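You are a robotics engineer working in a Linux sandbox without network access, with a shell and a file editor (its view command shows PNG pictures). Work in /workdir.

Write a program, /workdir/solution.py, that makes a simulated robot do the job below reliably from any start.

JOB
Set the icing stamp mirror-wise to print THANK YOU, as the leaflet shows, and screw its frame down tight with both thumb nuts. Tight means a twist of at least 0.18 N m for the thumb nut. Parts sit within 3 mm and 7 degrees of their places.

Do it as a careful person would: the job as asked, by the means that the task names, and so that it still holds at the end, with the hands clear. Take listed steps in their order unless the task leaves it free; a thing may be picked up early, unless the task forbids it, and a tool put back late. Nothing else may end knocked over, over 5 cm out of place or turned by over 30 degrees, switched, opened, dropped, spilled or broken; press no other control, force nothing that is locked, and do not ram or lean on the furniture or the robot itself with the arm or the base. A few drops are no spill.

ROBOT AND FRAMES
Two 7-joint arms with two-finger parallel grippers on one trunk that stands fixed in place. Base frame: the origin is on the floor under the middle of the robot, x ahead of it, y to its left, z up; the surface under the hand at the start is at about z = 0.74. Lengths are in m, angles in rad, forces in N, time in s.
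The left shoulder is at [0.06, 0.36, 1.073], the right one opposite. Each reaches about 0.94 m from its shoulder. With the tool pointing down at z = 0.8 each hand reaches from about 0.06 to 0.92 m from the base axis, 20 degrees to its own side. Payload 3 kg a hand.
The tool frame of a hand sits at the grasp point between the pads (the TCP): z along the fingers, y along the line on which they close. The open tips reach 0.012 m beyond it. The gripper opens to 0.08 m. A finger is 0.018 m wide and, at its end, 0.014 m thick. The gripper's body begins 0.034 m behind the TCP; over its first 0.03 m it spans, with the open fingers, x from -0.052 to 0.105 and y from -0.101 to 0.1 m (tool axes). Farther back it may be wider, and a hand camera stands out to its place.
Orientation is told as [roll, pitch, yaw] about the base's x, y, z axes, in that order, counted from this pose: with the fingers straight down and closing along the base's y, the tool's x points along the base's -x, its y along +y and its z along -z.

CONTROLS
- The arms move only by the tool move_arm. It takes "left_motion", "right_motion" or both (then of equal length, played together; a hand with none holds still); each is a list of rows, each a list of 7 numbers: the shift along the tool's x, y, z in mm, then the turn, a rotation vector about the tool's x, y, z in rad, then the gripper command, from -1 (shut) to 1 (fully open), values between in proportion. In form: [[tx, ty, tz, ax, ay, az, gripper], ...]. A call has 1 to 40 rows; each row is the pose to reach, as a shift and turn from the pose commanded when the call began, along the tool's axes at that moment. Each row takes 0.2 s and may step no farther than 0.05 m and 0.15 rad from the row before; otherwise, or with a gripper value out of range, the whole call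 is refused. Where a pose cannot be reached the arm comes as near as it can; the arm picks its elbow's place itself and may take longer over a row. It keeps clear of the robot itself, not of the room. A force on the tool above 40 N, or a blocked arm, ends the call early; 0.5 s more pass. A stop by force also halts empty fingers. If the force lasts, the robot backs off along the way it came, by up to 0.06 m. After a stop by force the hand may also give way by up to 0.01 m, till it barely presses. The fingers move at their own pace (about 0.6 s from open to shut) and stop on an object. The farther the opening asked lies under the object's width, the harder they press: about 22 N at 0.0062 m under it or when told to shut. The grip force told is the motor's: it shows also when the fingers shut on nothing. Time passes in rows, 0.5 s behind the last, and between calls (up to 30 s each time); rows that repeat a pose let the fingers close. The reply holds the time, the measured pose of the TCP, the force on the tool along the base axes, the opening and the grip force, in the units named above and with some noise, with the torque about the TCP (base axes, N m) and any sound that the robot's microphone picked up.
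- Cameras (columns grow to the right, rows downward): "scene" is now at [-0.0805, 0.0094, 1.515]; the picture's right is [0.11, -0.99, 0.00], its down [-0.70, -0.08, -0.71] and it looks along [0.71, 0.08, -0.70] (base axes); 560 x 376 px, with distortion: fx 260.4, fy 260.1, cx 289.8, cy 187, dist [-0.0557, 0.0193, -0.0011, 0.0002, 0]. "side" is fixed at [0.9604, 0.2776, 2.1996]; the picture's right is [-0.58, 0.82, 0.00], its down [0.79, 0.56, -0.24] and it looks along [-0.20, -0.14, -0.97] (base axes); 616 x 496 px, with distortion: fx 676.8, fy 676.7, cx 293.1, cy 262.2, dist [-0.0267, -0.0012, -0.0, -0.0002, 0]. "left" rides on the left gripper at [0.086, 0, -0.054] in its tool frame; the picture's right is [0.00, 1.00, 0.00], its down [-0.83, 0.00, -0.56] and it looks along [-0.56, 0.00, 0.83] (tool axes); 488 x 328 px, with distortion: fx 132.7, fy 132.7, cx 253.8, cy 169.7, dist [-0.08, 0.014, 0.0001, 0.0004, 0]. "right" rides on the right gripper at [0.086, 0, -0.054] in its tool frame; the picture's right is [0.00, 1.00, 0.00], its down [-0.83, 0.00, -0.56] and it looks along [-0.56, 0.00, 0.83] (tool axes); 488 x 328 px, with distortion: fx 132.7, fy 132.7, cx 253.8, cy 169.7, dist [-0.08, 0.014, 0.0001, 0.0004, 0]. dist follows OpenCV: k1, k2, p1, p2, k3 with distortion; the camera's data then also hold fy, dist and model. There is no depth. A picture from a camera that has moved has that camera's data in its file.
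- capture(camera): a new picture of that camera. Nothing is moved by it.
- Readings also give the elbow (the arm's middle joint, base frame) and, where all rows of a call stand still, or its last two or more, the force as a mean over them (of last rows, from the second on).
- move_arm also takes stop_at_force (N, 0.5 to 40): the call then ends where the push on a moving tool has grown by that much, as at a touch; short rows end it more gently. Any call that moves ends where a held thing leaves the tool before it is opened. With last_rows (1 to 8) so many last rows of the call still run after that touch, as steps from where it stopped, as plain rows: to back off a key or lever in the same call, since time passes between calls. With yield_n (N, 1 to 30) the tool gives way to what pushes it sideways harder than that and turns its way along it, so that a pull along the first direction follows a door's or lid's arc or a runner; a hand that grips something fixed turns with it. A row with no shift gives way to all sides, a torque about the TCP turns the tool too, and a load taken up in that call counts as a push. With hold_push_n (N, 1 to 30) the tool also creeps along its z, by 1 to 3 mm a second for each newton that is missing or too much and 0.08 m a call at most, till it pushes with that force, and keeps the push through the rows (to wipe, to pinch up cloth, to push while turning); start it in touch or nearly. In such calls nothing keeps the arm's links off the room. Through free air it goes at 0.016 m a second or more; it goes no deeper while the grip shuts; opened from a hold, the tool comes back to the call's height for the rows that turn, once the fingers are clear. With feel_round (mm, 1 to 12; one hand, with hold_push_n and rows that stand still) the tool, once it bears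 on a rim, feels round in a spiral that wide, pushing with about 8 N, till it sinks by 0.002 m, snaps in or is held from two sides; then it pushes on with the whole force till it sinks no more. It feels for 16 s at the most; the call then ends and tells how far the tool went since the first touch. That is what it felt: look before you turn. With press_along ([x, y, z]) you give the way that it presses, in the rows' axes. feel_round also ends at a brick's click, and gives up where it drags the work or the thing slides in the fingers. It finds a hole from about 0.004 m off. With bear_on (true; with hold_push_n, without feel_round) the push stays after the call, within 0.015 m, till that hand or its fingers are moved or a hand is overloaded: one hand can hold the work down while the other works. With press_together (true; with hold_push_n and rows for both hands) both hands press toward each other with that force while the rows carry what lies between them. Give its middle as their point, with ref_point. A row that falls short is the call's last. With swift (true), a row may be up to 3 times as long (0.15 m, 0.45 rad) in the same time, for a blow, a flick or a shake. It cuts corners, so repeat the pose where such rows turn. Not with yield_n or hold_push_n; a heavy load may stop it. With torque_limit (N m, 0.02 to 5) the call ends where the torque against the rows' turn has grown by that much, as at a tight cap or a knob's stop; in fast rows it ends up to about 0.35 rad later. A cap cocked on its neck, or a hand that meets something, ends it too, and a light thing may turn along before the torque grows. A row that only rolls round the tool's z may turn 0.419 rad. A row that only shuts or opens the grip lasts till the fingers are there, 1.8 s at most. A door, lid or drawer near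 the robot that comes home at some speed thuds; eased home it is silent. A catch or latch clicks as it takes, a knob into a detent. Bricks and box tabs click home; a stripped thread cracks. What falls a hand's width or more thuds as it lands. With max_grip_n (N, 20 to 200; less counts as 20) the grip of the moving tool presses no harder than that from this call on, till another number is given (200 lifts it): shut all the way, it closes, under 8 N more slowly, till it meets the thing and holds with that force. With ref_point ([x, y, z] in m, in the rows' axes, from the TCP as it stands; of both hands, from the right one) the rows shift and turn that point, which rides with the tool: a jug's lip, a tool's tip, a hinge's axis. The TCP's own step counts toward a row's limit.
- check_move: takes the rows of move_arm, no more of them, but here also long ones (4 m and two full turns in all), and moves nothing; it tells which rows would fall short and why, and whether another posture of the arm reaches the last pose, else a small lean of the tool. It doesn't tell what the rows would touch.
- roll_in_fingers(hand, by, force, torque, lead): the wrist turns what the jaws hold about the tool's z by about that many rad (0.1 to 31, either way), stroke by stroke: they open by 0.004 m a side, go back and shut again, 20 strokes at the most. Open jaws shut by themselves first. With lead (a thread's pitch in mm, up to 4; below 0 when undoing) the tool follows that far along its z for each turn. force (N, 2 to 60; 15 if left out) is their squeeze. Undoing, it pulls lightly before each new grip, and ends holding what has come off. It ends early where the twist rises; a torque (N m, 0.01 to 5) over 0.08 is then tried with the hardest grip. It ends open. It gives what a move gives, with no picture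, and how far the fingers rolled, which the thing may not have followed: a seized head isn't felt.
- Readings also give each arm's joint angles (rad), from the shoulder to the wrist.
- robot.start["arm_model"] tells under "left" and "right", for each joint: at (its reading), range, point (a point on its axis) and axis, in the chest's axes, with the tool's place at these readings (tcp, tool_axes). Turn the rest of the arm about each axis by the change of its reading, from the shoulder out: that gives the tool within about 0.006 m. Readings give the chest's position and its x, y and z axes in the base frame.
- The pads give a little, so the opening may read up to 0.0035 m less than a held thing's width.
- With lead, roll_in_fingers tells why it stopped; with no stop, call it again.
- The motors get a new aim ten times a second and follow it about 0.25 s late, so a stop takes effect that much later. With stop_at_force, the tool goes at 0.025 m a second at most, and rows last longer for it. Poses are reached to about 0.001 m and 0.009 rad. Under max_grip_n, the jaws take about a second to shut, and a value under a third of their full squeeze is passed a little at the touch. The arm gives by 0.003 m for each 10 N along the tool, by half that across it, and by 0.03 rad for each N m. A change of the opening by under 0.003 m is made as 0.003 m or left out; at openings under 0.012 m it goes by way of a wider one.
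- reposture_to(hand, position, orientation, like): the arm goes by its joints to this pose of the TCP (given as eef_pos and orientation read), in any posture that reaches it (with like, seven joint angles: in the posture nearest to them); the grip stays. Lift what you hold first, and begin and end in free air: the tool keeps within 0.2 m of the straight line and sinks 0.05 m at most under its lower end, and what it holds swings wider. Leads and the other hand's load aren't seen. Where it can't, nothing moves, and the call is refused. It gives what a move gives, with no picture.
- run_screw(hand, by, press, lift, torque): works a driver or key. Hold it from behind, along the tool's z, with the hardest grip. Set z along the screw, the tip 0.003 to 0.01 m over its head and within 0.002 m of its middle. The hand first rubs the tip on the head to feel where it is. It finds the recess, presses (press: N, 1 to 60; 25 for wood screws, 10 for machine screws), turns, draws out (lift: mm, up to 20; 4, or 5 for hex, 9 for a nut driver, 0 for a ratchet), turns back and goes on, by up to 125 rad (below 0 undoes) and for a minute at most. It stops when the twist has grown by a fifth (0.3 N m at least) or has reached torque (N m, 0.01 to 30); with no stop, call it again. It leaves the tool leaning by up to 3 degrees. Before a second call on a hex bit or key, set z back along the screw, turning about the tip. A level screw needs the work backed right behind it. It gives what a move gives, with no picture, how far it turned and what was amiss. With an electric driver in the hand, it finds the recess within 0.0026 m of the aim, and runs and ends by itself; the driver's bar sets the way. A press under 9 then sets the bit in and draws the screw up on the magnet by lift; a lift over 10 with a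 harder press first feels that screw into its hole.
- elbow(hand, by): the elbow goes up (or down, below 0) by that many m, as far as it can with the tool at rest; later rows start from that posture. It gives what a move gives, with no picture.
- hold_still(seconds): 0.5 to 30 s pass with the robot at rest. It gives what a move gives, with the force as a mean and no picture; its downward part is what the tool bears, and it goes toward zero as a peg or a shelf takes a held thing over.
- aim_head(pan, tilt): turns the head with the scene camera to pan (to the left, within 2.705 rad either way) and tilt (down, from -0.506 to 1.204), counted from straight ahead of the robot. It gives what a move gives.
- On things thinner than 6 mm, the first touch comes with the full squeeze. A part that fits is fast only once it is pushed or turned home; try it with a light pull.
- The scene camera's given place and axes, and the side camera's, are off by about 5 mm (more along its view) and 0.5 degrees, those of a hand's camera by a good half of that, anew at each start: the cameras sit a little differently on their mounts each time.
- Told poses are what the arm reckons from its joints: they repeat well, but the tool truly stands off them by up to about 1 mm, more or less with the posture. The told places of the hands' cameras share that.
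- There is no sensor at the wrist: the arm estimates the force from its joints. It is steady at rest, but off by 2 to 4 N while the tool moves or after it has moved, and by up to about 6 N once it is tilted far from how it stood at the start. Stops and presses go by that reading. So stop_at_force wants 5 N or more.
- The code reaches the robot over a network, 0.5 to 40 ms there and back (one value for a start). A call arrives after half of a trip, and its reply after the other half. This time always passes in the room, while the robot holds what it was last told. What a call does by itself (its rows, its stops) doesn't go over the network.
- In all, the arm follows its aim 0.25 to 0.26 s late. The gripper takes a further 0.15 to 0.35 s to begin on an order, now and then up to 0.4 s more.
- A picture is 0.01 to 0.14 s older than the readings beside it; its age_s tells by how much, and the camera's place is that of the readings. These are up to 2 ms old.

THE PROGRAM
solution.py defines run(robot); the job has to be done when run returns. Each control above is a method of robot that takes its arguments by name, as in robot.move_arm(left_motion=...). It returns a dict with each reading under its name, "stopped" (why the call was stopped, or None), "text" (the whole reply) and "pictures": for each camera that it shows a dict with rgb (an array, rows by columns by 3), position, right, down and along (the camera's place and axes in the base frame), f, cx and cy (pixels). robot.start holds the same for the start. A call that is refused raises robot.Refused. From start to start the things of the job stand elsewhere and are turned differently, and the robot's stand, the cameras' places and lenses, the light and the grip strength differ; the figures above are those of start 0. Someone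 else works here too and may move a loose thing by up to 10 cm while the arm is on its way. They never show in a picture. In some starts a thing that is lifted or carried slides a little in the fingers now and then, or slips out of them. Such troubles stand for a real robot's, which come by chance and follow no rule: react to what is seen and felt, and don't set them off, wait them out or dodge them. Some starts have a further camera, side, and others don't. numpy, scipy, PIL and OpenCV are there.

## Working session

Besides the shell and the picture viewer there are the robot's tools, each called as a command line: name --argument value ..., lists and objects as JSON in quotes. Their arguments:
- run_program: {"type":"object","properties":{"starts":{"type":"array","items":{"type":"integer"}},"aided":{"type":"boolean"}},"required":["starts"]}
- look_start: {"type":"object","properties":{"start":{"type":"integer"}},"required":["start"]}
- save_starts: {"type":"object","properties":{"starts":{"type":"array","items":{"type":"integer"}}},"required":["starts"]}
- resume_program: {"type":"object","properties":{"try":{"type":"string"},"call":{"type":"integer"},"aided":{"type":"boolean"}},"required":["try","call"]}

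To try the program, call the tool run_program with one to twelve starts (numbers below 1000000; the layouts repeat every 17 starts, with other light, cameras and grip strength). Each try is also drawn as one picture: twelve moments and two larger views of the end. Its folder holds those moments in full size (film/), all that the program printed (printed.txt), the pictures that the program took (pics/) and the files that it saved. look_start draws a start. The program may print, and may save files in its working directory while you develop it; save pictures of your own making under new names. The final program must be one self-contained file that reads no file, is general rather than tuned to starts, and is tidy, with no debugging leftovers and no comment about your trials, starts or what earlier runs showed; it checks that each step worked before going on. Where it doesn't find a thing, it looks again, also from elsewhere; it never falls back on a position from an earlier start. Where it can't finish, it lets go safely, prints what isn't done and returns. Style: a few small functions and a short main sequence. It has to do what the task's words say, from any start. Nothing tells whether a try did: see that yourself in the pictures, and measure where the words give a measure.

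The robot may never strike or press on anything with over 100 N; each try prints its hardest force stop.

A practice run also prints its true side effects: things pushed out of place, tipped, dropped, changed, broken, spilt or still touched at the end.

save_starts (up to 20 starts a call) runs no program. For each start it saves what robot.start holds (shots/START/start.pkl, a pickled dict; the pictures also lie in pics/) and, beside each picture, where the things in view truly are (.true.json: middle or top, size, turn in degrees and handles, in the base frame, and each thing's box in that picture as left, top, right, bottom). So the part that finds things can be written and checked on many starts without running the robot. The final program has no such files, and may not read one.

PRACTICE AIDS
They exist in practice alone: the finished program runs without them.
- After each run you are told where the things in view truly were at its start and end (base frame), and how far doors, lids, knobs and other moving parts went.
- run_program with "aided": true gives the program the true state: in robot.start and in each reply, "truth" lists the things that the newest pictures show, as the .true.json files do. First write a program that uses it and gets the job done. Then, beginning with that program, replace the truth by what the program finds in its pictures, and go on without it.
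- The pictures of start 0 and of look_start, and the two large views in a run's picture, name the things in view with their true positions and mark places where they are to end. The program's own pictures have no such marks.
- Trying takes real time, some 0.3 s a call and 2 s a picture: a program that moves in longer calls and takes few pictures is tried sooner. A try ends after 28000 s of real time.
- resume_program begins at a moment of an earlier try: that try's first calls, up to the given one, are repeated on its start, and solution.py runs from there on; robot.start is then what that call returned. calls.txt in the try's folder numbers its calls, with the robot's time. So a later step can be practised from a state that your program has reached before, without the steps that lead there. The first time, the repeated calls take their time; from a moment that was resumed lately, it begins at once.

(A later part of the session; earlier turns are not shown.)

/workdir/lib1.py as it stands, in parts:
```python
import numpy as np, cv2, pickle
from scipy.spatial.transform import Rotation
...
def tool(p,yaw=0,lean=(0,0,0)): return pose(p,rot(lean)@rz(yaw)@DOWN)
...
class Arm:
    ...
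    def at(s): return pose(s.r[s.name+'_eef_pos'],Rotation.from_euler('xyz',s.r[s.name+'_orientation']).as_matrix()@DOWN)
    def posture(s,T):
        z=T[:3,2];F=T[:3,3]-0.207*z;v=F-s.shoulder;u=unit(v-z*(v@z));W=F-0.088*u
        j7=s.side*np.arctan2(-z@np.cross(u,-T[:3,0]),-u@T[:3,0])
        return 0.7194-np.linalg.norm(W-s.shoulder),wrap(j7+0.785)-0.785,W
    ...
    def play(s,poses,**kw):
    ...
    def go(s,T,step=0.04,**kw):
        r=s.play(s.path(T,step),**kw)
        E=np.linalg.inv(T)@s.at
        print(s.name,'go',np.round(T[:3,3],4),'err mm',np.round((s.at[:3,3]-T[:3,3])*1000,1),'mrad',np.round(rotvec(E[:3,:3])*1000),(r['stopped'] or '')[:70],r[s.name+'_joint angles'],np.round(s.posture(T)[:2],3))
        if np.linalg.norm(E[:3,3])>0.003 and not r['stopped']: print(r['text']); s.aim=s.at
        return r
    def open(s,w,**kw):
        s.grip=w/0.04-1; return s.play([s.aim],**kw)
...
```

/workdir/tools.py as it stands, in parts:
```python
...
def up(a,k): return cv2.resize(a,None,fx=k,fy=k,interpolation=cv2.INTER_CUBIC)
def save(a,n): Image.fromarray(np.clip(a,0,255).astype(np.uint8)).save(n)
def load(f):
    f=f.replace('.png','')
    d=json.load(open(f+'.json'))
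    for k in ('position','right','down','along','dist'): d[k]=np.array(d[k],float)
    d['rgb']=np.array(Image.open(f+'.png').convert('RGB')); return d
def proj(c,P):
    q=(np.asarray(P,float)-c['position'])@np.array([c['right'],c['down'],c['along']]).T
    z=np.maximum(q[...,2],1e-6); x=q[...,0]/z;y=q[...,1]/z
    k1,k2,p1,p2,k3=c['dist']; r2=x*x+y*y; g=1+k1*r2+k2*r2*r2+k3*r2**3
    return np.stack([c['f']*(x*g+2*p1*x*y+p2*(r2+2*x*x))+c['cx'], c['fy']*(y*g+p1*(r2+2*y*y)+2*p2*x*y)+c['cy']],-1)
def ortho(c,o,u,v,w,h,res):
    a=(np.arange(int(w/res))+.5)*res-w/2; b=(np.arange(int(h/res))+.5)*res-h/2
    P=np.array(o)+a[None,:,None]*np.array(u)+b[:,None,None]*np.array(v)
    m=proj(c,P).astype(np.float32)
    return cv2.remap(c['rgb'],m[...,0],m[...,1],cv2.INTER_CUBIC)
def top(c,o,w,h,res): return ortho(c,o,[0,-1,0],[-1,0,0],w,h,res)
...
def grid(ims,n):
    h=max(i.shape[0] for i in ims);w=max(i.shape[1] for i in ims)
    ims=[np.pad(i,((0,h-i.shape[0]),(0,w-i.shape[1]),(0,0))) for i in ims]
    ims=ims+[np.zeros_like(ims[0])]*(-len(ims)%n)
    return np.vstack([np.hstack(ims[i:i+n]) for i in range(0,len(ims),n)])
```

```bash
cd /workdir; d=$(ls -d runs/* | tail -1); head -28 $d/printed.txt | cut -c1-100; grep TOUCH $d/printed.txt | cut -c1-150
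```

```text
left go [0.5  0.4  1.05] err mm [-0.6  0.   0.1] mrad [ 4. -2.  2.]  [0.035, -0.297, -0.122, 2.449, 
right go [ 0.7  -0.35  0.85] err mm [-0.5  0.   0.5] mrad [ 3. -2. -3.]  [-0.079, 0.569, 0.098, 1.86
right go [ 0.7038 -0.354   0.8692] err mm [ 0.1 -0.1 -0.1] mrad [ 0.  0. -1.]  [-0.084, 0.546, 0.099
right go [ 0.707  -0.3703  0.8803] err mm [-0.4 -0.6  0.4] mrad [0. 0. 1.]  [-0.106, 0.534, 0.098, 1
right go [ 0.7218 -0.3596  0.8723] err mm [-0. -0.  0.] mrad [-2.  0. -1.]  [-0.087, 0.588, 0.099, 1
right go [ 0.7173 -0.3618  0.8724] err mm [-0.1  0.3 -0. ] mrad [ 0.  0. -1.]  [-0.093, 0.574, 0.099
right go [ 0.7129 -0.3622  0.8701] err mm [ 0.3 -0.6  0. ] mrad [ 0.  0. -1.]  [-0.096, 0.567, 0.099
right go [ 0.7091 -0.365   0.8684] err mm [ 0.5 -0.1 -0. ] mrad [ 0.  0. -1.]  [-0.099, 0.56, 0.099,
right go [ 0.7099 -0.3632  0.8682] err mm [ 0.4 -0.2  0.3] mrad [-2.  0. -1.]  [-0.098, 0.564, 0.099
right go [ 0.7116 -0.364   0.8687] err mm [-0.2 -0.5 -0.5] mrad [-2.  0. -1.]  [-0.098, 0.567, 0.099
right go [ 0.7132 -0.3638  0.8674] err mm [ 0.2 -0.3  0. ] mrad [ 0.  0. -1.]  [-0.098, 0.574, 0.099
right go [ 0.7121 -0.3644  0.8676] err mm [ 0.3 -0.  -0.4] mrad [ 0.  0. -1.]  [-0.098, 0.571, 0.099
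right go [ 0.711  -0.3646  0.8675] err mm [ 0.4  0.2 -0.1] mrad [ 0.  0. -1.]  [-0.098, 0.567, 0.099
right go [ 0.7119 -0.3642  0.8681] err mm [ 0.2 -0.1  0.1] mrad [ 0.  0. -1.]  [-0.098, 0.569, 0.099
right go [ 0.8  -0.12  0.85] err mm [ 0.1 -1.1 -0.4] mrad [-4.  2.  1.]  [0.234, 1.033, 0.133, 1.033
right go [ 0.7873 -0.1225  0.8652] err mm [ 0.  -0.6 -0.1] mrad [ 0.  0. -1.]  [0.225, 0.942, 0.14, 
right go [ 0.7994 -0.1327  0.8775] err mm [-0.2 -0.2 -0.8] mrad [-2. -2. -1.]  [0.213, 0.967, 0.14, 
right go [ 0.8164 -0.1228  0.8808] err mm [-0.2  0.  -0.2] mrad [-2.  0. -1.]  [0.236, 1.077, 0.136,
right go [ 0.8158 -0.1198  0.8848] err mm [-0.1  0.4  0.3] mrad [ 0.  0. -1.]  [0.241, 1.075, 0.136,
right go [ 0.8198 -0.1169  0.8856] err mm [-0.6 -0.3  0.3] mrad [ 0.  0. -1.]  [0.248, 1.11, 0.134, 
right go [ 0.8154 -0.117   0.888 ] err mm [-0.5 -0.5  0.1] mrad [0. 0. 1.]  [0.243, 1.072, 0.136, 0.
right go [ 0.8136 -0.1164  0.8886] err mm [ 0.4 -0.1  0.5] mrad [ 0.  0. -1.]  [0.244, 1.065, 0.138,
right go [ 0.8145 -0.1179  0.8877] err mm [0.6 0.  0.3] mrad [-0. -2. -1.]  [0.243, 1.07, 0.136, 0.8
right go [ 0.8141 -0.119   0.8894] err mm [-0.3 -0.2 -0.2] mrad [ 0.  0. -1.]  [0.241, 1.059, 0.138,
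right go [ 0.8132 -0.1184  0.8889] err mm [-0.4  0.1 -0.4] mrad [ 0.  0. -1.]  [0.241, 1.054, 0.138,
right go [ 0.814  -0.1177  0.8892] err mm [-0.  -0.5 -0. ] mrad [ 0.  0. -1.]  [0.241, 1.061, 0.138,
right go [ 0.8129 -0.1177  0.8896] err mm [0.  0.2 0.2] mrad [ 0.  0. -1.]  [0.243, 1.054, 0.138, 0.
right go [ 0.72 -0.33  0.9 ] err mm [-0.3  0.1 -0.5] mrad [ 2. -2.  1.]  [-0.047, 0.536, 0.103, 1.77
TOUCH [-0.    0.71 -0.71] [0.   0.71 0.71] h=0.0152 stopped in row 10 (right hand): the force on the tool changed by as much as was asked; the command
TOUCH [ 0.    0.82 -0.58] [0.   0.58 0.82] h=0.0169 stopped in row 14 (right hand): the force on the tool changed by as much as was asked; the command
TOUCH [ 0.    0.91 -0.42] [-0.    0.42  0.91] h=0.0284 stopped in row 12 (right hand): the force on the tool changed by as much as was asked; the comm
TOUCH [ 0.    0.35 -0.94] [-0.   -0.94 -0.35] h=0.0149 stopped in row 10 (right hand): the force on the tool changed by as much as was asked; the comm
TOUCH [-0.01  0.5  -0.87] [ 0.   -0.87 -0.5 ] h=0.0154 stopped in row 10 (right hand): the force on the tool changed by as much as was asked; the comm
TOUCH [ 0.    0.64 -0.77] [ 0.   -0.77 -0.64] h=0.0234 stopped in row 13 (right hand): the force on the tool changed by as much as was asked; the comm
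TOUCH [-0.    0.76 -0.64] [-0.   -0.64 -0.76] h=0.0415 stopped in row 10 (right hand): the force on the tool changed by as much as was asked; the comm
TOUCH [ 0.    0.26 -0.97] [-1. -0. -0.] h=0.0191 stopped in row 9 (right hand): the force on the tool changed by as much as was asked; the commanded p
TOUCH [ 0.    0.43 -0.9 ] [-1.  0.  0.] h=0.0226 stopped in row 8 (right hand): the force on the tool changed by as much as was asked; the commanded p
TOUCH [-0.    0.57 -0.82] [-1. -0.  0.] h=0.0252 stopped in row 8 (right hand): the force on the tool changed by as much as was asked; the commanded p
```

```bash
cd /workdir
sed -i "s/^import numpy as np, cv2, pickle/import numpy as np, cv2, pickle\n_log=open('log.txt','w')\ndef log(*a): print(*a,file=_log,flush=True)/; s/        print(s.name,'go'/        log(s.name,'go'/; s/print(r\['text'\]); s.aim/log(r['text']); s.aim/" lib1.py
cat >> lib1.py <<'E'
SHOTS=[]
def shot(arm,tag):
    r=arm.robot.capture(camera=arm.name);c=dict(r['pictures'][arm.name]);c.update(tag=tag,tool=arm.at,hand=arm.name,width=arm.r[arm.name+'_width'],truth=r.get('truth'))
    SHOTS.append(c);pickle.dump(SHOTS,open('shots.pkl','wb'));return c
def view(arm,p,yaw,back=0.086,z=0.82,lean=(0,0,0)):
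    T=tool([p[0]+back*np.cos(yaw),p[1]+back*np.sin(yaw),z],yaw,lean)
    s,j,_=arm.posture(T)
    if s<0.004 or not -3.55<j<1.98: return None
    arm.go(T);return T
E
cat > ex1.py <<'E'
def run(robot):
    L=Arm(robot,'left');R=Arm(robot,'right')
    th={t['name']:t for t in robot.start['truth']} if isinstance(robot.start['truth'],list) else {t['name']:t for t in robot.start['truth']['things']}
    R.go(tool([0.48,-0.36,1.0]))
    L.go(tool([0.7,0.2,0.9]))
    b=np.array(th['stamp block']['centre']);f=np.array(th['stamp frame']['centre'])
    for yaw in (1.2,0.,-1.57,-2.4,-3.14):
        for off,back,z in (((0,0.0,0),0.07,0.815),((0,0.08,0),0.06,0.815),((0,0.0,0),0.02,0.82)):
            if view(L,b+off,yaw,back,z) is not None: shot(L,'block')
    for yaw in (-3.14,-1.57,0,1.2):
        for off,back,z in (((0,0.0,0),0.086,0.81),((0,0.08,0),0.07,0.80),((0,0.0,0),-0.01,0.80)):
            if view(L,f+off,yaw,back,z) is not None: shot(L,'frame')
    L.go(tool([0.62,0.3,0.82]))
    for yaw,back in ((0,0.086),(0,0.0),(-1.57,0.03),(-3.14,0.05)):
        if view(L,[0.579,0.34],yaw,back,0.795) is not None: shot(L,'nut')
    for w in (0.08,0.06,0.045,0.03,0.02,0.005):
        L.go(tool([0.66,0.29,0.8],-0.5));L.open(w);shot(L,'fingers')
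    L.open(0.08)
    for n in ('t','n','k','o'):
        for yaw in (-1.57,-3.14):
            if view(L,th[f'letter {n} tile']['centre'],yaw,0.08,0.80) is not None: shot(L,n)
    if view(L,[0.784,0.4],-3.14,0.08,0.80) is not None: shot(L,'heart')
    if view(L,[0.784,0.4],-1.57,0.08,0.80) is not None: shot(L,'heart')
    L.go(tool([0.7,0.35,0.9],-1));L.go(tool([0.48,0.36,1.0]))
    R.go(tool([0.7,-0.15,0.9],1))
    for n in ('a','y','u','h'):
        for yaw in (0,1.57,2.4,3.14):
            if view(R,th[f'letter {n} tile']['centre'],yaw,0.08,0.81) is not None: shot(R,n)
    for yaw in (3.14,2.2,1.57,0.8,-0.8):
        for off,back,z in (((0,-0.06,0),0.07,0.815),):
            if view(R,b+off,yaw,back,z) is not None: shot(R,'block')
    for w in (0.08,0.045,0.02):
        R.go(tool([0.70,-0.1,0.8],0.5));R.open(w);shot(R,'fingers')
E
cat lib1.py ex1.py > solution.py
```

```text
(no output)
```

run_program --starts '[0]' --aided true

```text
start 0: the program ran to its end; ended at 152 s after 141 calls; force stops 0; side effects: none; picture: runs/006_start0/film.png
truly, at the start (base frame, m): stamp block middle [0.751, 0.077, 0.771], turned 90.0 degrees; letter t tile middle [0.625, 0.406, 0.764], turned 47.0 degrees; letter h tile middle [0.524, 0.017, 0.75], turned 38.0 degrees; letter a tile middle [0.852, -0.027, 0.764], turned 162.0 degrees; letter n tile middle [0.852, 0.404, 0.764], turned -169.0 degrees; letter k tile middle [0.69, 0.387, 0.764], turned 93.0 degrees; heart tile middle [0.63, -0.111, 0.764], turned 24.0 degrees; letter y tile middle [0.856, -0.093, 0.764], turned -84.0 degrees; letter o tile middle [0.731, 0.274, 0.764], turned 31.0 degrees; letter u tile middle [0.751, -0.197, 0.758], turned -32.0 degrees; heart tile middle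 [0.784, 0.4, 0.764], turned -60.0 degrees; stamp frame middle [0.614, 0.107, 0.771], turned -87.0 degrees; thumb nut middle [0.579, 0.34, 0.757], turned 149.0 degrees; thumb nut middle [0.577, -0.07, 0.757], turned -97.0 degrees; frame rest middle [0.614, 0.107, 0.758], turned -87.0 degrees; blue prep board middle [0.709, 0.113, 0.746], turned -87.0 degrees
truly, at the end (base frame, m): stamp block middle [0.751, 0.077, 0.771], turned 90.0 degrees; letter t tile middle [0.625, 0.406, 0.764], turned 47.0 degrees; letter h tile middle [0.524, 0.017, 0.75], turned 38.0 degrees; letter a tile middle [0.852, -0.027, 0.764], turned 162.0 degrees; letter n tile middle [0.852, 0.404, 0.764], turned -169.0 degrees; letter k tile middle [0.69, 0.387, 0.764], turned 93.0 degrees; heart tile middle [0.63, -0.111, 0.764], turned 24.0 degrees; letter y tile middle [0.856, -0.093, 0.764], turned -84.0 degrees; letter o tile middle [0.731, 0.274, 0.764], turned 31.0 degrees; letter u tile middle [0.751, -0.197, 0.758], turned -32.0 degrees; heart tile middle [0.784, 0.4, 0.764], turned -60.0 degrees; stamp frame middle [0.614, 0.107, 0.771], turned -87.0 degrees; thumb nut middle [0.568, 0.259, 0.757], turned 151.0 degrees; thumb nut middle [0.577, -0.07, 0.757], turned -97.0 degrees; blue prep board middle [0.709, 0.113, 0.746], turned -87.0 degrees; frame rest middle [0.614, 0.107, 0.758], turned -87.0 degrees
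truly, parts that move: door lever turns from 0 (shut) to 40 (open) degrees: -0 at the start, -0 to -0 on the way, -0 at the end
```

```bash
cd /workdir; d=$(ls -d runs/* | tail -1); ls $d; python3 -c "
import pickle
S=pickle.load(open('$d/shots.pkl','rb'));print([(i,s['tag']) for i,s in enumerate(S)]); print(S[0]['truth'][:2] if isinstance(S[0]['truth'],list) else S[0]['truth'].keys())"; grep -c . $d/log.txt; grep -v ' go ' $d/log.txt | head -5
```

```text
calls.txt
film
film.png
log.txt
pics
printed.txt
shots.pkl
solution.py
[(0, 'block'), (1, 'block'), (2, 'block'), (3, 'block'), (4, 'block'), (5, 'block'), (6, 'block'), (7, 'block'), (8, 'block'), (9, 'block'), (10, 'block'), (11, 'block'), (12, 'block'), (13, 'block'), (14, 'frame'), (15, 'frame'), (16, 'frame'), (17, 'frame'), (18, 'frame'), (19, 'frame'), (20, 'frame'), (21, 'frame'), (22, 'frame'), (23, 'frame'), (24, 'frame'), (25, 'frame'), (26, 'nut'), (27, 'nut'), (28, 'nut'), (29, 'nut'), (30, 'fingers'), (31, 'fingers'), (32, 'fingers'), (33, 'fingers'), (34, 'fingers'), (35, 'fingers'), (36, 't'), (37, 't'), (38, 'n'), (39, 'n'), (40, 'k'), (41, 'k'), (42, 'o'), (43, 'o'), (44, 'heart'), (45, 'heart'), (46, 'a'), (47, 'y'), (48, 'u'), (49, 'u'), (50, 'u'), (51, 'u'), (52, 'h'), (53, 'h'), (54, 'h'), (55, 'h'), (56, 'block'), (57, 'block'), (58, 'fingers'), (59, 'fingers'), (60, 'fingers')]
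[{'name': 'stamp block', 'centre': [0.751, 0.077, 0.771], 'size': [0.222, 0.104, 0.039], 'yaw': 90.0, 'tilt': 0, 'foot_top_z': [0.752, 0.791]}, {'name': 'letter t tile', 'centre': [0.625, 0.406, 0.764], 'size': [0.02, 0.026, 0.024], 'yaw': 47.0, 'tilt': 0, 'foot_top_z': [0.752, 0.775]}]
67
```

```bash
cd /workdir; python3 -c "
from tools import *
S=pickle.load(open('runs/006_start0/shots.pkl','rb'))
a=[top(S[i],[0.751,0.077,0.772],0.24,0.12,0.00025) for i in (2,9)]
t=np.radians(3);u=[np.sin(t),-np.cos(t),0];v=[-np.cos(t),-np.sin(t),0]
a+=[ortho(S[i],[0.614,0.107,0.767],u,v,0.24,0.12,0.00025) for i in (14,20)]
a+=[up(S[16]['rgb'][40:280,4:484],2),up(S[19]['rgb'][0:240,4:484],2)]
save(grid(a,2),'v/a.png')
"
```

```text
(no output)
```

View /workdir/v/a.png

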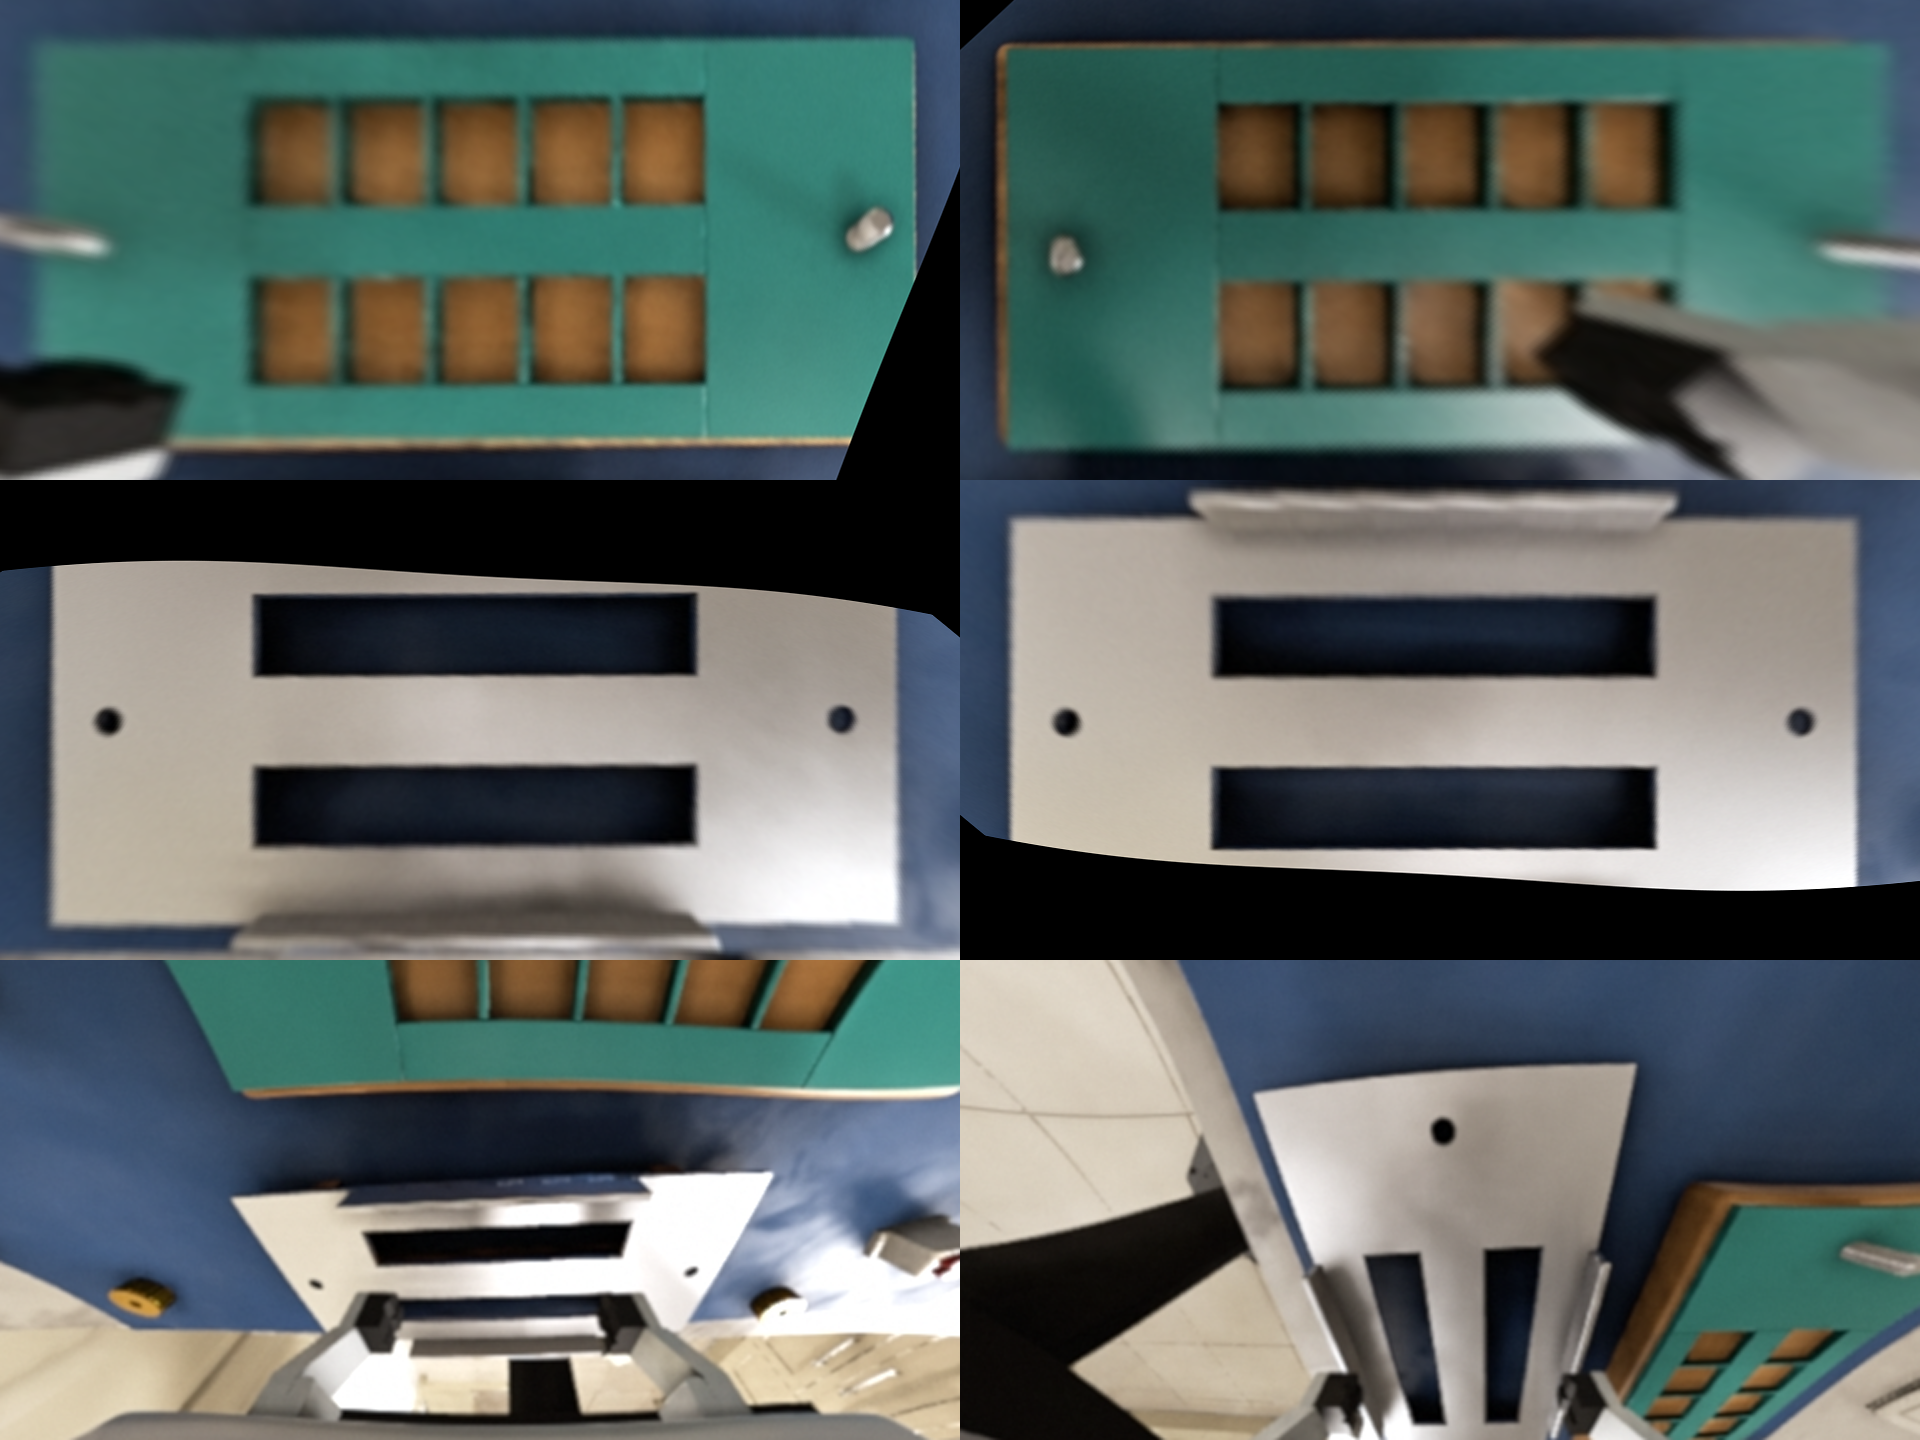

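```bash
cd /workdir; cat > geo1.py <<'E'
from tools import *
from scipy.optimize import least_squares
from scipy.spatial.transform import Rotation
from scipy.ndimage import map_coordinates
def rot(v): return Rotation.from_rotvec(v).as_matrix()
def pose(p,R=np.eye(3)):
    T=np.eye(4);T[:3,:3]=R;T[:3,3]=p;return T
def cam(c,d):
    R=np.array([c['right'],c['down'],c['along']]).T; c=dict(c)
    c['position']=c['position']+R@d[:3]; R=R@rot(d[3:]); c['right'],c['down'],c['along']=R.T; return c
def rect(cx,cy,hx,hy,z,n,sign):
    P=[];D=[];N=[]
    for a,b,nn in (((-1,-1),(1,-1),(0,-1)),((1,-1),(1,1),(1,0)),((1,1),(-1,1),(0,1)),((-1,1),(-1,-1),(-1,0))):
        for t in np.linspace(0.15,0.85,n):
            q=np.array(a)*(1-t)+np.array(b)*t
            P.append([cx+q[0]*hx,cy+q[1]*hy,z]);D.append([(b[0]-a[0])/2,(b[1]-a[1])/2,0]);N.append([nn[0]*sign,nn[1]*sign,0])
    return P,D,N
def cat(L): return [np.vstack([l[i] for l in L]).astype(float) for i in range(3)]
def search(c,ch,P,D,N,r):
    uv=proj(c,P);t=proj(c,P+D*1e-4)-uv;t/=np.linalg.norm(t,axis=1)[:,None]+1e-12
    n=np.c_[-t[:,1],t[:,0]];n*=np.sign(np.sum(n*(proj(c,P+N*1e-4)-uv),1))[:,None]
    s=np.arange(-r-.5,r+.51,0.25)
    q=uv[:,None]+s[None,:,None]*n[:,None]
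    pr=sum(map_coordinates(ch,[q[...,1]+k*t[:,1:2],q[...,0]+k*t[:,0:1]],order=3,mode='nearest',prefilter=False) for k in (-1,0,1))/3
    g=pr[:,:-2]-pr[:,2:];i=np.argmax(g[:,1:-1],1)+1;a=np.arange(len(P))
    g0,g1,g2=g[a,i-1],g[a,i],g[a,i+1];off=np.clip(0.5*(g0-g2)/np.minimum(g0-2*g1+g2,-1e-9),-1,1)
    ok=(i>1)&(i<g.shape[1]-2)&(uv[:,0]>8)&(uv[:,0]<480)&(uv[:,1]>5)&(uv[:,1]<200)
    return uv+(s[1:-1][i]+off*.25)[:,None]*n,n,g1*2,ok
if __name__=='__main__':
    S=pickle.load(open('runs/006_start0/shots.pkl','rb'))
    def block(x):
        px,hx,hy,ry,ox,oy=x[4:10]
        P,D,N=cat([rect(i*px,j*ry,hx,hy,0,6,-1) for i in range(-2,3) for j in (-1,1)]+[rect(0,0,ox,oy,0,20,1)])
        R=rot([0,0,x[3]]);return P@R.T+x[:3],D@R.T,N@R.T
    def frame(x):
        hx,hy,ry,ox,oy=x[4:9]
        P,D,N=cat([rect(0,j*ry,hx,hy,0,14,-1) for j in (-1,1)]+[rect(0,0,ox,oy,0,20,1)])
        R=rot([0,0,x[3]]);return P@R.T+x[:3],D@R.T,N@R.T
    x=np.r_[np.zeros(6),0.751,0.077,0.772,-np.pi/2,0.023,0.0105,0.0135,0.022,0.110,0.050,0.614,0.107,0.767,np.radians(-87),0.057,0.0105,0.022,0.108,0.052]
    def model(x,c): return block(x[6:16]) if c['tag']=='block' else frame(x[16:])
    V=[c for c in S[:26]]
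    for r in (5,4,3,2,1.5,1.5):
        obs=[]
        for c in V:
            f=c['rgb'].astype(float);ch=f[...,1]-f[...,0] if c['tag']=='block' else f[...,0]
            if c['tag']=='block': ch=f[...,1]-0.7*f[...,0]-0.3*f[...,2]
            P,D,N=model(x,c);cc=cam(c,x[:6]);q,n,g,ok=search(cc,ch,P,D,N,r)
            ok&=(g>6)&(np.sum(N*(cc['position']-P),1)<0.003)&(np.linalg.norm(cc['position']-P,axis=1)<0.17)
            obs.append((q,n,ok))
        def res(x): return np.concatenate([np.sum((proj(cam(c,x[:6]),model(x,c)[0])-q)*n,1)[ok] for c,(q,n,ok) in zip(V,obs)]+[[(x[18]-0.767)*1e3]])
        x=least_squares(res,x,loss='cauchy',f_scale=0.5,x_scale=1e-3,max_nfev=6).x
        print(r,np.median(abs(res(x))).round(3),len(res(x)),np.round(x[:6]*1e3,2),np.round(x[6:16]*1e3,2),np.round(x[16:]*1e3,2))
    np.save('cal0.npy',x)
    for c,(q,n,ok) in zip(V,obs):
        e=np.sum((proj(cam(c,x[:6]),model(x,c)[0])-q)*n,1)[ok];print(c['tag'],ok.sum(),np.median(abs(e)).round(2),end='; ')
E
time python3 geo1.py
```

```text
5 1.095 2561 [0. 0. 0. 0. 0. 0.] [  751.     77.    772.  -1570.8    23.     10.5    13.5    22.    110.
    50. ] [  614.     107.     767.   -1518.44    57.      10.5     22.     108.
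    52.  ]
4 1.066 2518 [0. 0. 0. 0. 0. 0.] [  751.     77.    772.  -1570.8    23.     10.5    13.5    22.    110.
    50. ] [  614.     107.     767.   -1518.44    57.      10.5     22.     108.
    52.  ]
3 0.998 2381 [0. 0. 0. 0. 0. 0.] [  751.     77.    772.  -1570.8    23.     10.5    13.5    22.    110.
    50. ] [  614.     107.     767.   -1518.44    57.      10.5     22.     108.
    52.  ]
2 0.849 2032 [0. 0. 0. 0. 0. 0.] [  751.     77.    772.  -1570.8    23.     10.5    13.5    22.    110.
    50. ] [  614.     107.     767.   -1518.44    57.      10.5     22.     108.
    52.  ]
1.5 0.695 1594 [0. 0. 0. 0. 0. 0.] [  751.     77.    772.  -1570.8    23.     10.5    13.5    22.    110.
    50. ] [  614.     107.     767.   -1518.44    57.      10.5     22.     108.
    52.  ]
1.5 0.695 1594 [0. 0. 0. 0. 0. 0.] [  751.     77.    772.  -1570.8    23.     10.5    13.5    22.    110.
    50. ] [  614.     107.     767.   -1518.44    57.      10.5     22.     108.
    52.  ]
block 76 0.69; block 6 1.05; block 110 0.42; block 94 0.68; block 94 0.83; block 71 0.74; block 52 0.93; block 129 0.6; block 124 0.59; block 15 0.92; block 145 0.54; block 103 0.63; block 32 1.13; block 76 0.9; frame 48 0.9; frame 55 0.25; frame 23 0.88; frame 32 0.23; frame 65 0.65; frame 27 0.84; frame 44 0.78; frame 32 0.54; frame 11 1.25; frame 29 1.19; frame 48 0.58; frame 52 0.7; 
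real	0m10.771s
user	0m10.737s
sys	0m0.327s
```

```bash
cd /workdir; python3 - <<'E'
s=open('geo1.py').read()
s=s.replace("x=least_squares(res,x,loss='cauchy',f_scale=0.5,x_scale=1e-3,max_nfev=6).x","x=gn(res,x,r*0.3)")
s=s.replace("if __name__","""def gn(res,x,sc,n=4):
    r0=res(x);J=np.array([(res(x+1e-5*e)-r0)/1e-5 for e in np.eye(len(x))]).T;d=np.zeros(len(x))
    for k in range(8):
        w=1/(1+((r0+J@d)/sc)**2); w[-1]=100
        d=-np.linalg.solve(J.T@(J*w[:,None])+np.eye(len(x)),J.T@(w*r0))
    return x+d
if __name__""")
open('geo1.py','w').write(s)
E
python3 - <<'E' 
import numpy as np;np.set_printoptions(linewidth=200,suppress=True)
import runpy;runpy.run_path('/workdir/geo1.py',run_name='__main__')
E
```

```text
5 0.37 2561 [-0.06  0.67 -0.96 -3.64  0.97 -3.97] [  750.34    77.46   775.72 -1561.13    22.88    10.3     13.44    21.95   107.3     48.8 ] [  613.58   107.91   767.   -1512.15    56.51    10.38    21.84   107.39    52.05]
4 0.373 2556 [-0.04  0.92 -1.04 -1.85  0.72 -3.71] [  750.32    77.43   775.8  -1561.46    22.88    10.3     13.47    21.96   107.38    48.79] [  613.54   107.96   767.   -1512.51    56.44    10.36    21.84   107.42    52.04]
3 0.356 2547 [-0.09  0.91 -1.03 -1.87  1.17 -3.9 ] [  750.33    77.43   775.73 -1561.4     22.89    10.29    13.46    21.97   107.38    48.87] [  613.54   107.96   767.   -1512.15    56.46    10.4     21.87   107.45    52.11]
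2 0.326 2520 [-0.17  0.82 -0.95 -2.31  2.09 -4.42] [  750.37    77.42   775.53 -1560.98    22.88    10.27    13.39    21.95   107.38    49.09] [  613.55   107.94   767.   -1511.5     56.5     10.46    21.93   107.45    52.05]
1.5 0.293 2416 [-0.22  0.81 -0.95 -2.52  2.65 -4.68] [  750.39    77.4    775.44 -1560.49    22.87    10.26    13.35    21.94   107.39    49.21] [  613.55   107.94   767.   -1511.29    56.5     10.46    21.95   107.48    52.06]
1.5 0.287 2397 [-0.24  0.81 -0.94 -2.52  2.82 -4.78] [  750.4     77.4    775.43 -1560.33    22.87    10.25    13.34    21.93   107.39    49.23] [  613.55   107.94   767.   -1511.17    56.5     10.47    21.97   107.48    52.05]
block 140 0.19; block 89 0.53; block 127 0.33; block 125 0.18; block 96 0.62; block 119 0.68; block 96 0.25; block 138 0.29; block 133 0.23; block 104 0.33; block 151 0.67; block 134 0.17; block 135 0.54; block 131 0.22; frame 61 0.31; frame 65 0.18; frame 35 0.23; frame 40 0.19; frame 47 0.99; frame 68 0.16; frame 71 0.45; frame 79 0.15; frame 34 0.34; frame 47 0.2; frame 59 0.07; frame 72 0.06; 
```

```bash
cd /workdir; cat > geo2.py <<'E'
from geo1 import *
np.set_printoptions(linewidth=200,suppress=True)
S=pickle.load(open('runs/006_start0/shots.pkl','rb'));X=np.load('cal0.npy')
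def block(x):
    hx,hy,ry,ox,oy=x[6:];px=0.023
    P,D,N=cat([rect(i*px,j*ry,hx,hy,0,6,-1) for i in range(-2,3) for j in (-1,1)]+[rect(0,0,ox,oy,0,20,1)])
    R=rot([x[4],x[5],0])@rot([0,0,x[3]]);return P@R.T+x[:3],D@R.T,N@R.T
def frame(x):
    hx,hy,ry,oy=x[6:];ox=0.108
    P,D,N=cat([rect(0,j*ry,hx,hy,0,14,-1) for j in (-1,1)]+[rect(0,0,ox,oy,0,20,1)])
    R=rot([x[4],x[5],0])@rot([0,0,x[3]]);return P@R.T+x[:3],D@R.T,N@R.T
out=[]
for i,c in enumerate(S[:26]):
    b=c['tag']=='block';model=block if b else frame
    x=np.r_[X[6:10],0,0,X[11:16]] if b else np.r_[X[16:20],0,0,X[20:23],X[24]]
    x0=x.copy()
    cc=cam(c,X[:6]);f=c['rgb'].astype(float);ch=f[...,1]-0.7*f[...,0]-0.3*f[...,2] if b else f[...,0]
    for r in (4,3,2,2):
        P,D,N=model(x);q,n,g,ok=search(cc,ch,P,D,N,r)
        ok&=(g>6)&(np.linalg.norm(cc['position']-P,axis=1)<0.2)
        if b: ok&=(np.sum(N*(cc['position']-P),1)<0.003)|(np.arange(len(P))>=240)
        res=lambda x:np.r_[np.sum((proj(cc,model(x)[0])-q)*n,1)[ok],(x-x0)[6:]*300,(x-x0)[4:6]*100,0]
        x=gn(res,x,r*0.2)
    print(i,c['tag'],ok.sum(),np.median(abs(res(x))).round(2),np.round(x*1e3,1),round(c['age_s'],2))
    if i in (0,5,10,18):
        im=up(c['rgb'],3).copy()
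        for p in proj(cc,model(x)[0]): cv2.circle(im,tuple(np.int32((p+0.5)*3*16-8)),16,(255,0,0),-1,cv2.LINE_AA,4)
        out.append(im[:620,250:1250])
save(grid(out,2),'v/a.png')
E
python3 geo2.py
```

```text
0 block 140 0.07 [  750.4    77.7   775.7 -1561.8     1.4    -7.7    10.4    13.4    21.9   107.4    49.2] 0.09
1 block 90 0.08 [  750.3    77.2   774.5 -1560.1     0.6    -6.2     9.8    13.3    21.9   107.8    49.3] 0.11
2 block 127 0.07 [  750.7    77.2   775.4 -1561.5    -0.2    -0.2    10.3    13.6    21.7   107.4    48.8] 0.11
3 block 146 0.08 [  751.     77.2   775.1 -1559.2     1.6    -3.     10.4    13.5    21.7   107.3    48.8] 0.11
4 block 162 0.11 [  751.3    78.5   775.  -1557.6     1.1    -2.4    10.     13.4    22.    108.6    49.2] 0.09
5 block 136 0.08 [  749.7    77.2   774.7 -1558.6    -1.      1.9    10.4    13.3    21.9   107.4    49.3] 0.12
6 block 96 0.09 [  750.3    77.7   776.3 -1560.8     0.1     4.2    10.4    13.4    21.9   107.3    49.1] 0.1
7 block 138 0.09 [  750.5    77.7   775.  -1560.3     0.3     1.5    10.3    13.3    21.9   107.4    49.2] 0.09
8 block 136 0.08 [  749.9    77.2   775.2 -1557.6     0.9     2.5    10.3    13.5    21.8   108.1    49.2] 0.11
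9 block 118 0.09 [  749.7    77.3   776.1 -1561.      0.7     4.6    10.4    13.7    21.6   107.3    48.8] 0.09
10 block 155 0.08 [  750.4    78.2   774.8 -1558.2    -4.4     2.6     9.7    13.9    21.9   107.9    49.4] 0.09
11 block 153 0.11 [  749.8    77.5   774.7 -1558.5     0.3     2.7    10.3    13.5    21.8   108.2    49.1] 0.11
12 block 139 0.09 [  750.5    76.9   775.8 -1559.2     0.1     1.     10.2    13.6    21.7   107.4    49.1] 0.11
13 block 158 0.11 [  750.     77.6   774.8 -1559.2     1.     -0.3    10.     13.5    22.    108.4    49.1] 0.09
14 frame 155 0.11 [  613.4   108.5   766.  -1510.5     1.3     0.7    56.7    10.4    21.9    52.2] 0.11
15 frame 124 0.07 [  613.2   107.8   766.  -1510.6     1.2    -0.8    56.5    10.3    21.9    52.2] 0.1
16 frame 97 0.08 [  614.6   108.    766.9 -1510.8    -2.     -1.2    56.1     9.8    21.4    52.6] 0.1
17 frame 92 0.09 [  613.7   108.    767.1 -1512.7     1.6     1.3    56.5    10.3    21.8    52.2] 0.1
18 frame 82 0.1 [  613.3   106.8   766.8 -1511.8    -0.2    -1.4    56.7    10.3    22.     52.3] 0.1
19 frame 82 0.09 [  613.4   107.5   766.2 -1512.1    -0.2    -1.8    56.7    10.3    22.     52.3] 0.12
20 frame 155 0.09 [  613.7   108.2   766.1 -1513.      1.      1.6    56.6    10.4    21.9    52.1] 0.11
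21 frame 136 0.08 [  613.9   107.6   766.3 -1511.9     1.4     1.5    56.7    10.4    21.9    52.2] 0.1
22 frame 95 0.07 [  612.9   108.4   766.  -1507.9     1.5     1.1    56.2    10.2    21.2    52.8] 0.11
23 frame 101 0.05 [  613.5   106.9   767.1 -1513.6    -0.      1.4    56.3    10.3    21.8    52. ] 0.1
24 frame 64 0.03 [  613.4   107.7   766.5 -1511.1     0.1    -0.1    56.7    10.5    21.9    52.3] 0.1
25 frame 85 0.05 [  613.7   108.2   768.8 -1511.     25.5     1.3    56.9    10.     21.6    52.9] 0.1
```

View /workdir/v/a.png

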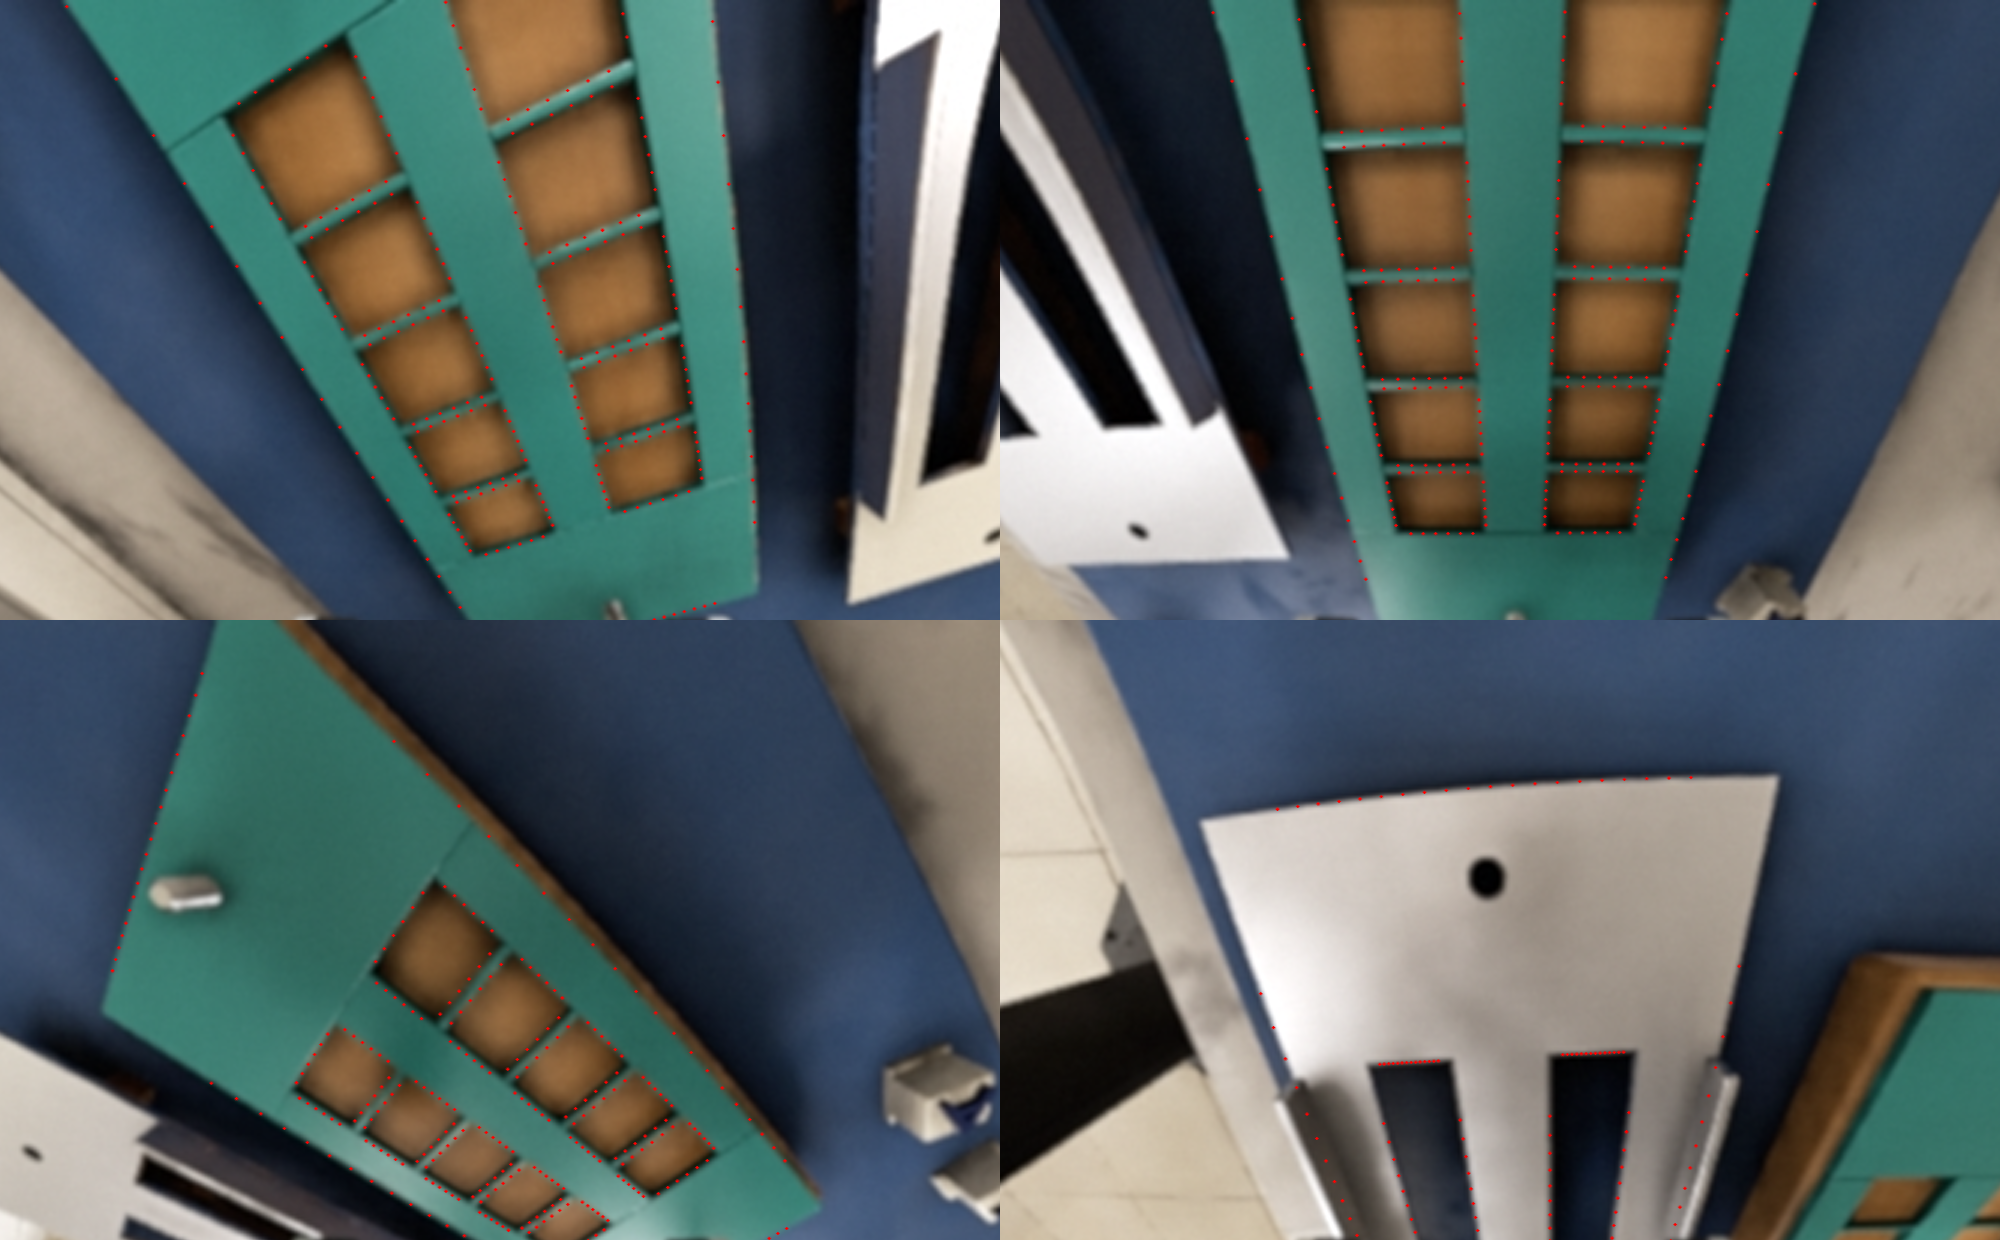

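```bash
cd /workdir
cat > ex1.py <<'E'
def run(robot):
    L=Arm(robot,'left');R=Arm(robot,'right')
    R.go(tool([0.48,-0.36,1.0]))
    L.grip=0
    L.go(tool([0.731,0.274,0.82],np.radians(31)));L.go(tool([0.731,0.274,0.772],np.radians(31)));L.open(0)
    L.go(tool([0.731,0.274,0.82],np.radians(31)))
    r=L.go(tool([0.731,0.274,0.765],np.radians(31)),stop_at_force=5);print('board',L.at[:3,3])
    L.go(tool([0.731,0.274,0.82],np.radians(31)))
    yaw=np.radians(-89.4);c=np.array([0.7284,0.0772,0])
    L.go(tool(c+[0,0,0.82],yaw));L.go(tool(c+[0,0,0.798],yaw));shot(L,'pre')
    for dx,dy in [(d,0) for d in np.arange(-1.6,1.7,0.4)]+[(0,d) for d in np.arange(-1.6,1.7,0.4)]:
        p=c+[dx/1e3,dy/1e3,0]
        L.go(tool(p+[0,0,0.798],yaw));a=(L.at[:3,3]-c)*1e3
        r=L.go(tool(p+[0,0,0.786],yaw),stop_at_force=5,step=0.002)
        print('%.1f %.1f'%(dx,dy),np.round(a[:2],1),np.round((L.at[:3,3]-c)*1e3,1),r['left_contact_force'],bool(r['stopped']))
        L.go(tool(p+[0,0,0.798],yaw))
    for dx,dy in ((1.5,1.0),(-1.2,1.5),(0,-1.5)):
        p=c+[dx/1e3,dy/1e3,0]
        L.go(tool(p+[0,0,0.798],yaw));t=L.r['t']
        r=L.play([L.aim]*3,hold_push_n=8,feel_round=3);L.aim=L.at
        print('feel',dx,dy,np.round((L.at[:3,3]-c)*1e3,1),r['left_contact_force'],r['stopped'],r['t']-t,[l for l in r['text'].split('\n') if not l.startswith(('left_','right_','chest','head','t:'))])
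        shot(L,'in')
        L.go(tool(L.at[:3,3]*[1,1,0]+[0,0,0.80],yaw))
E
cat lib1.py ex1.py > solution.py
```

```text
(no output)
```

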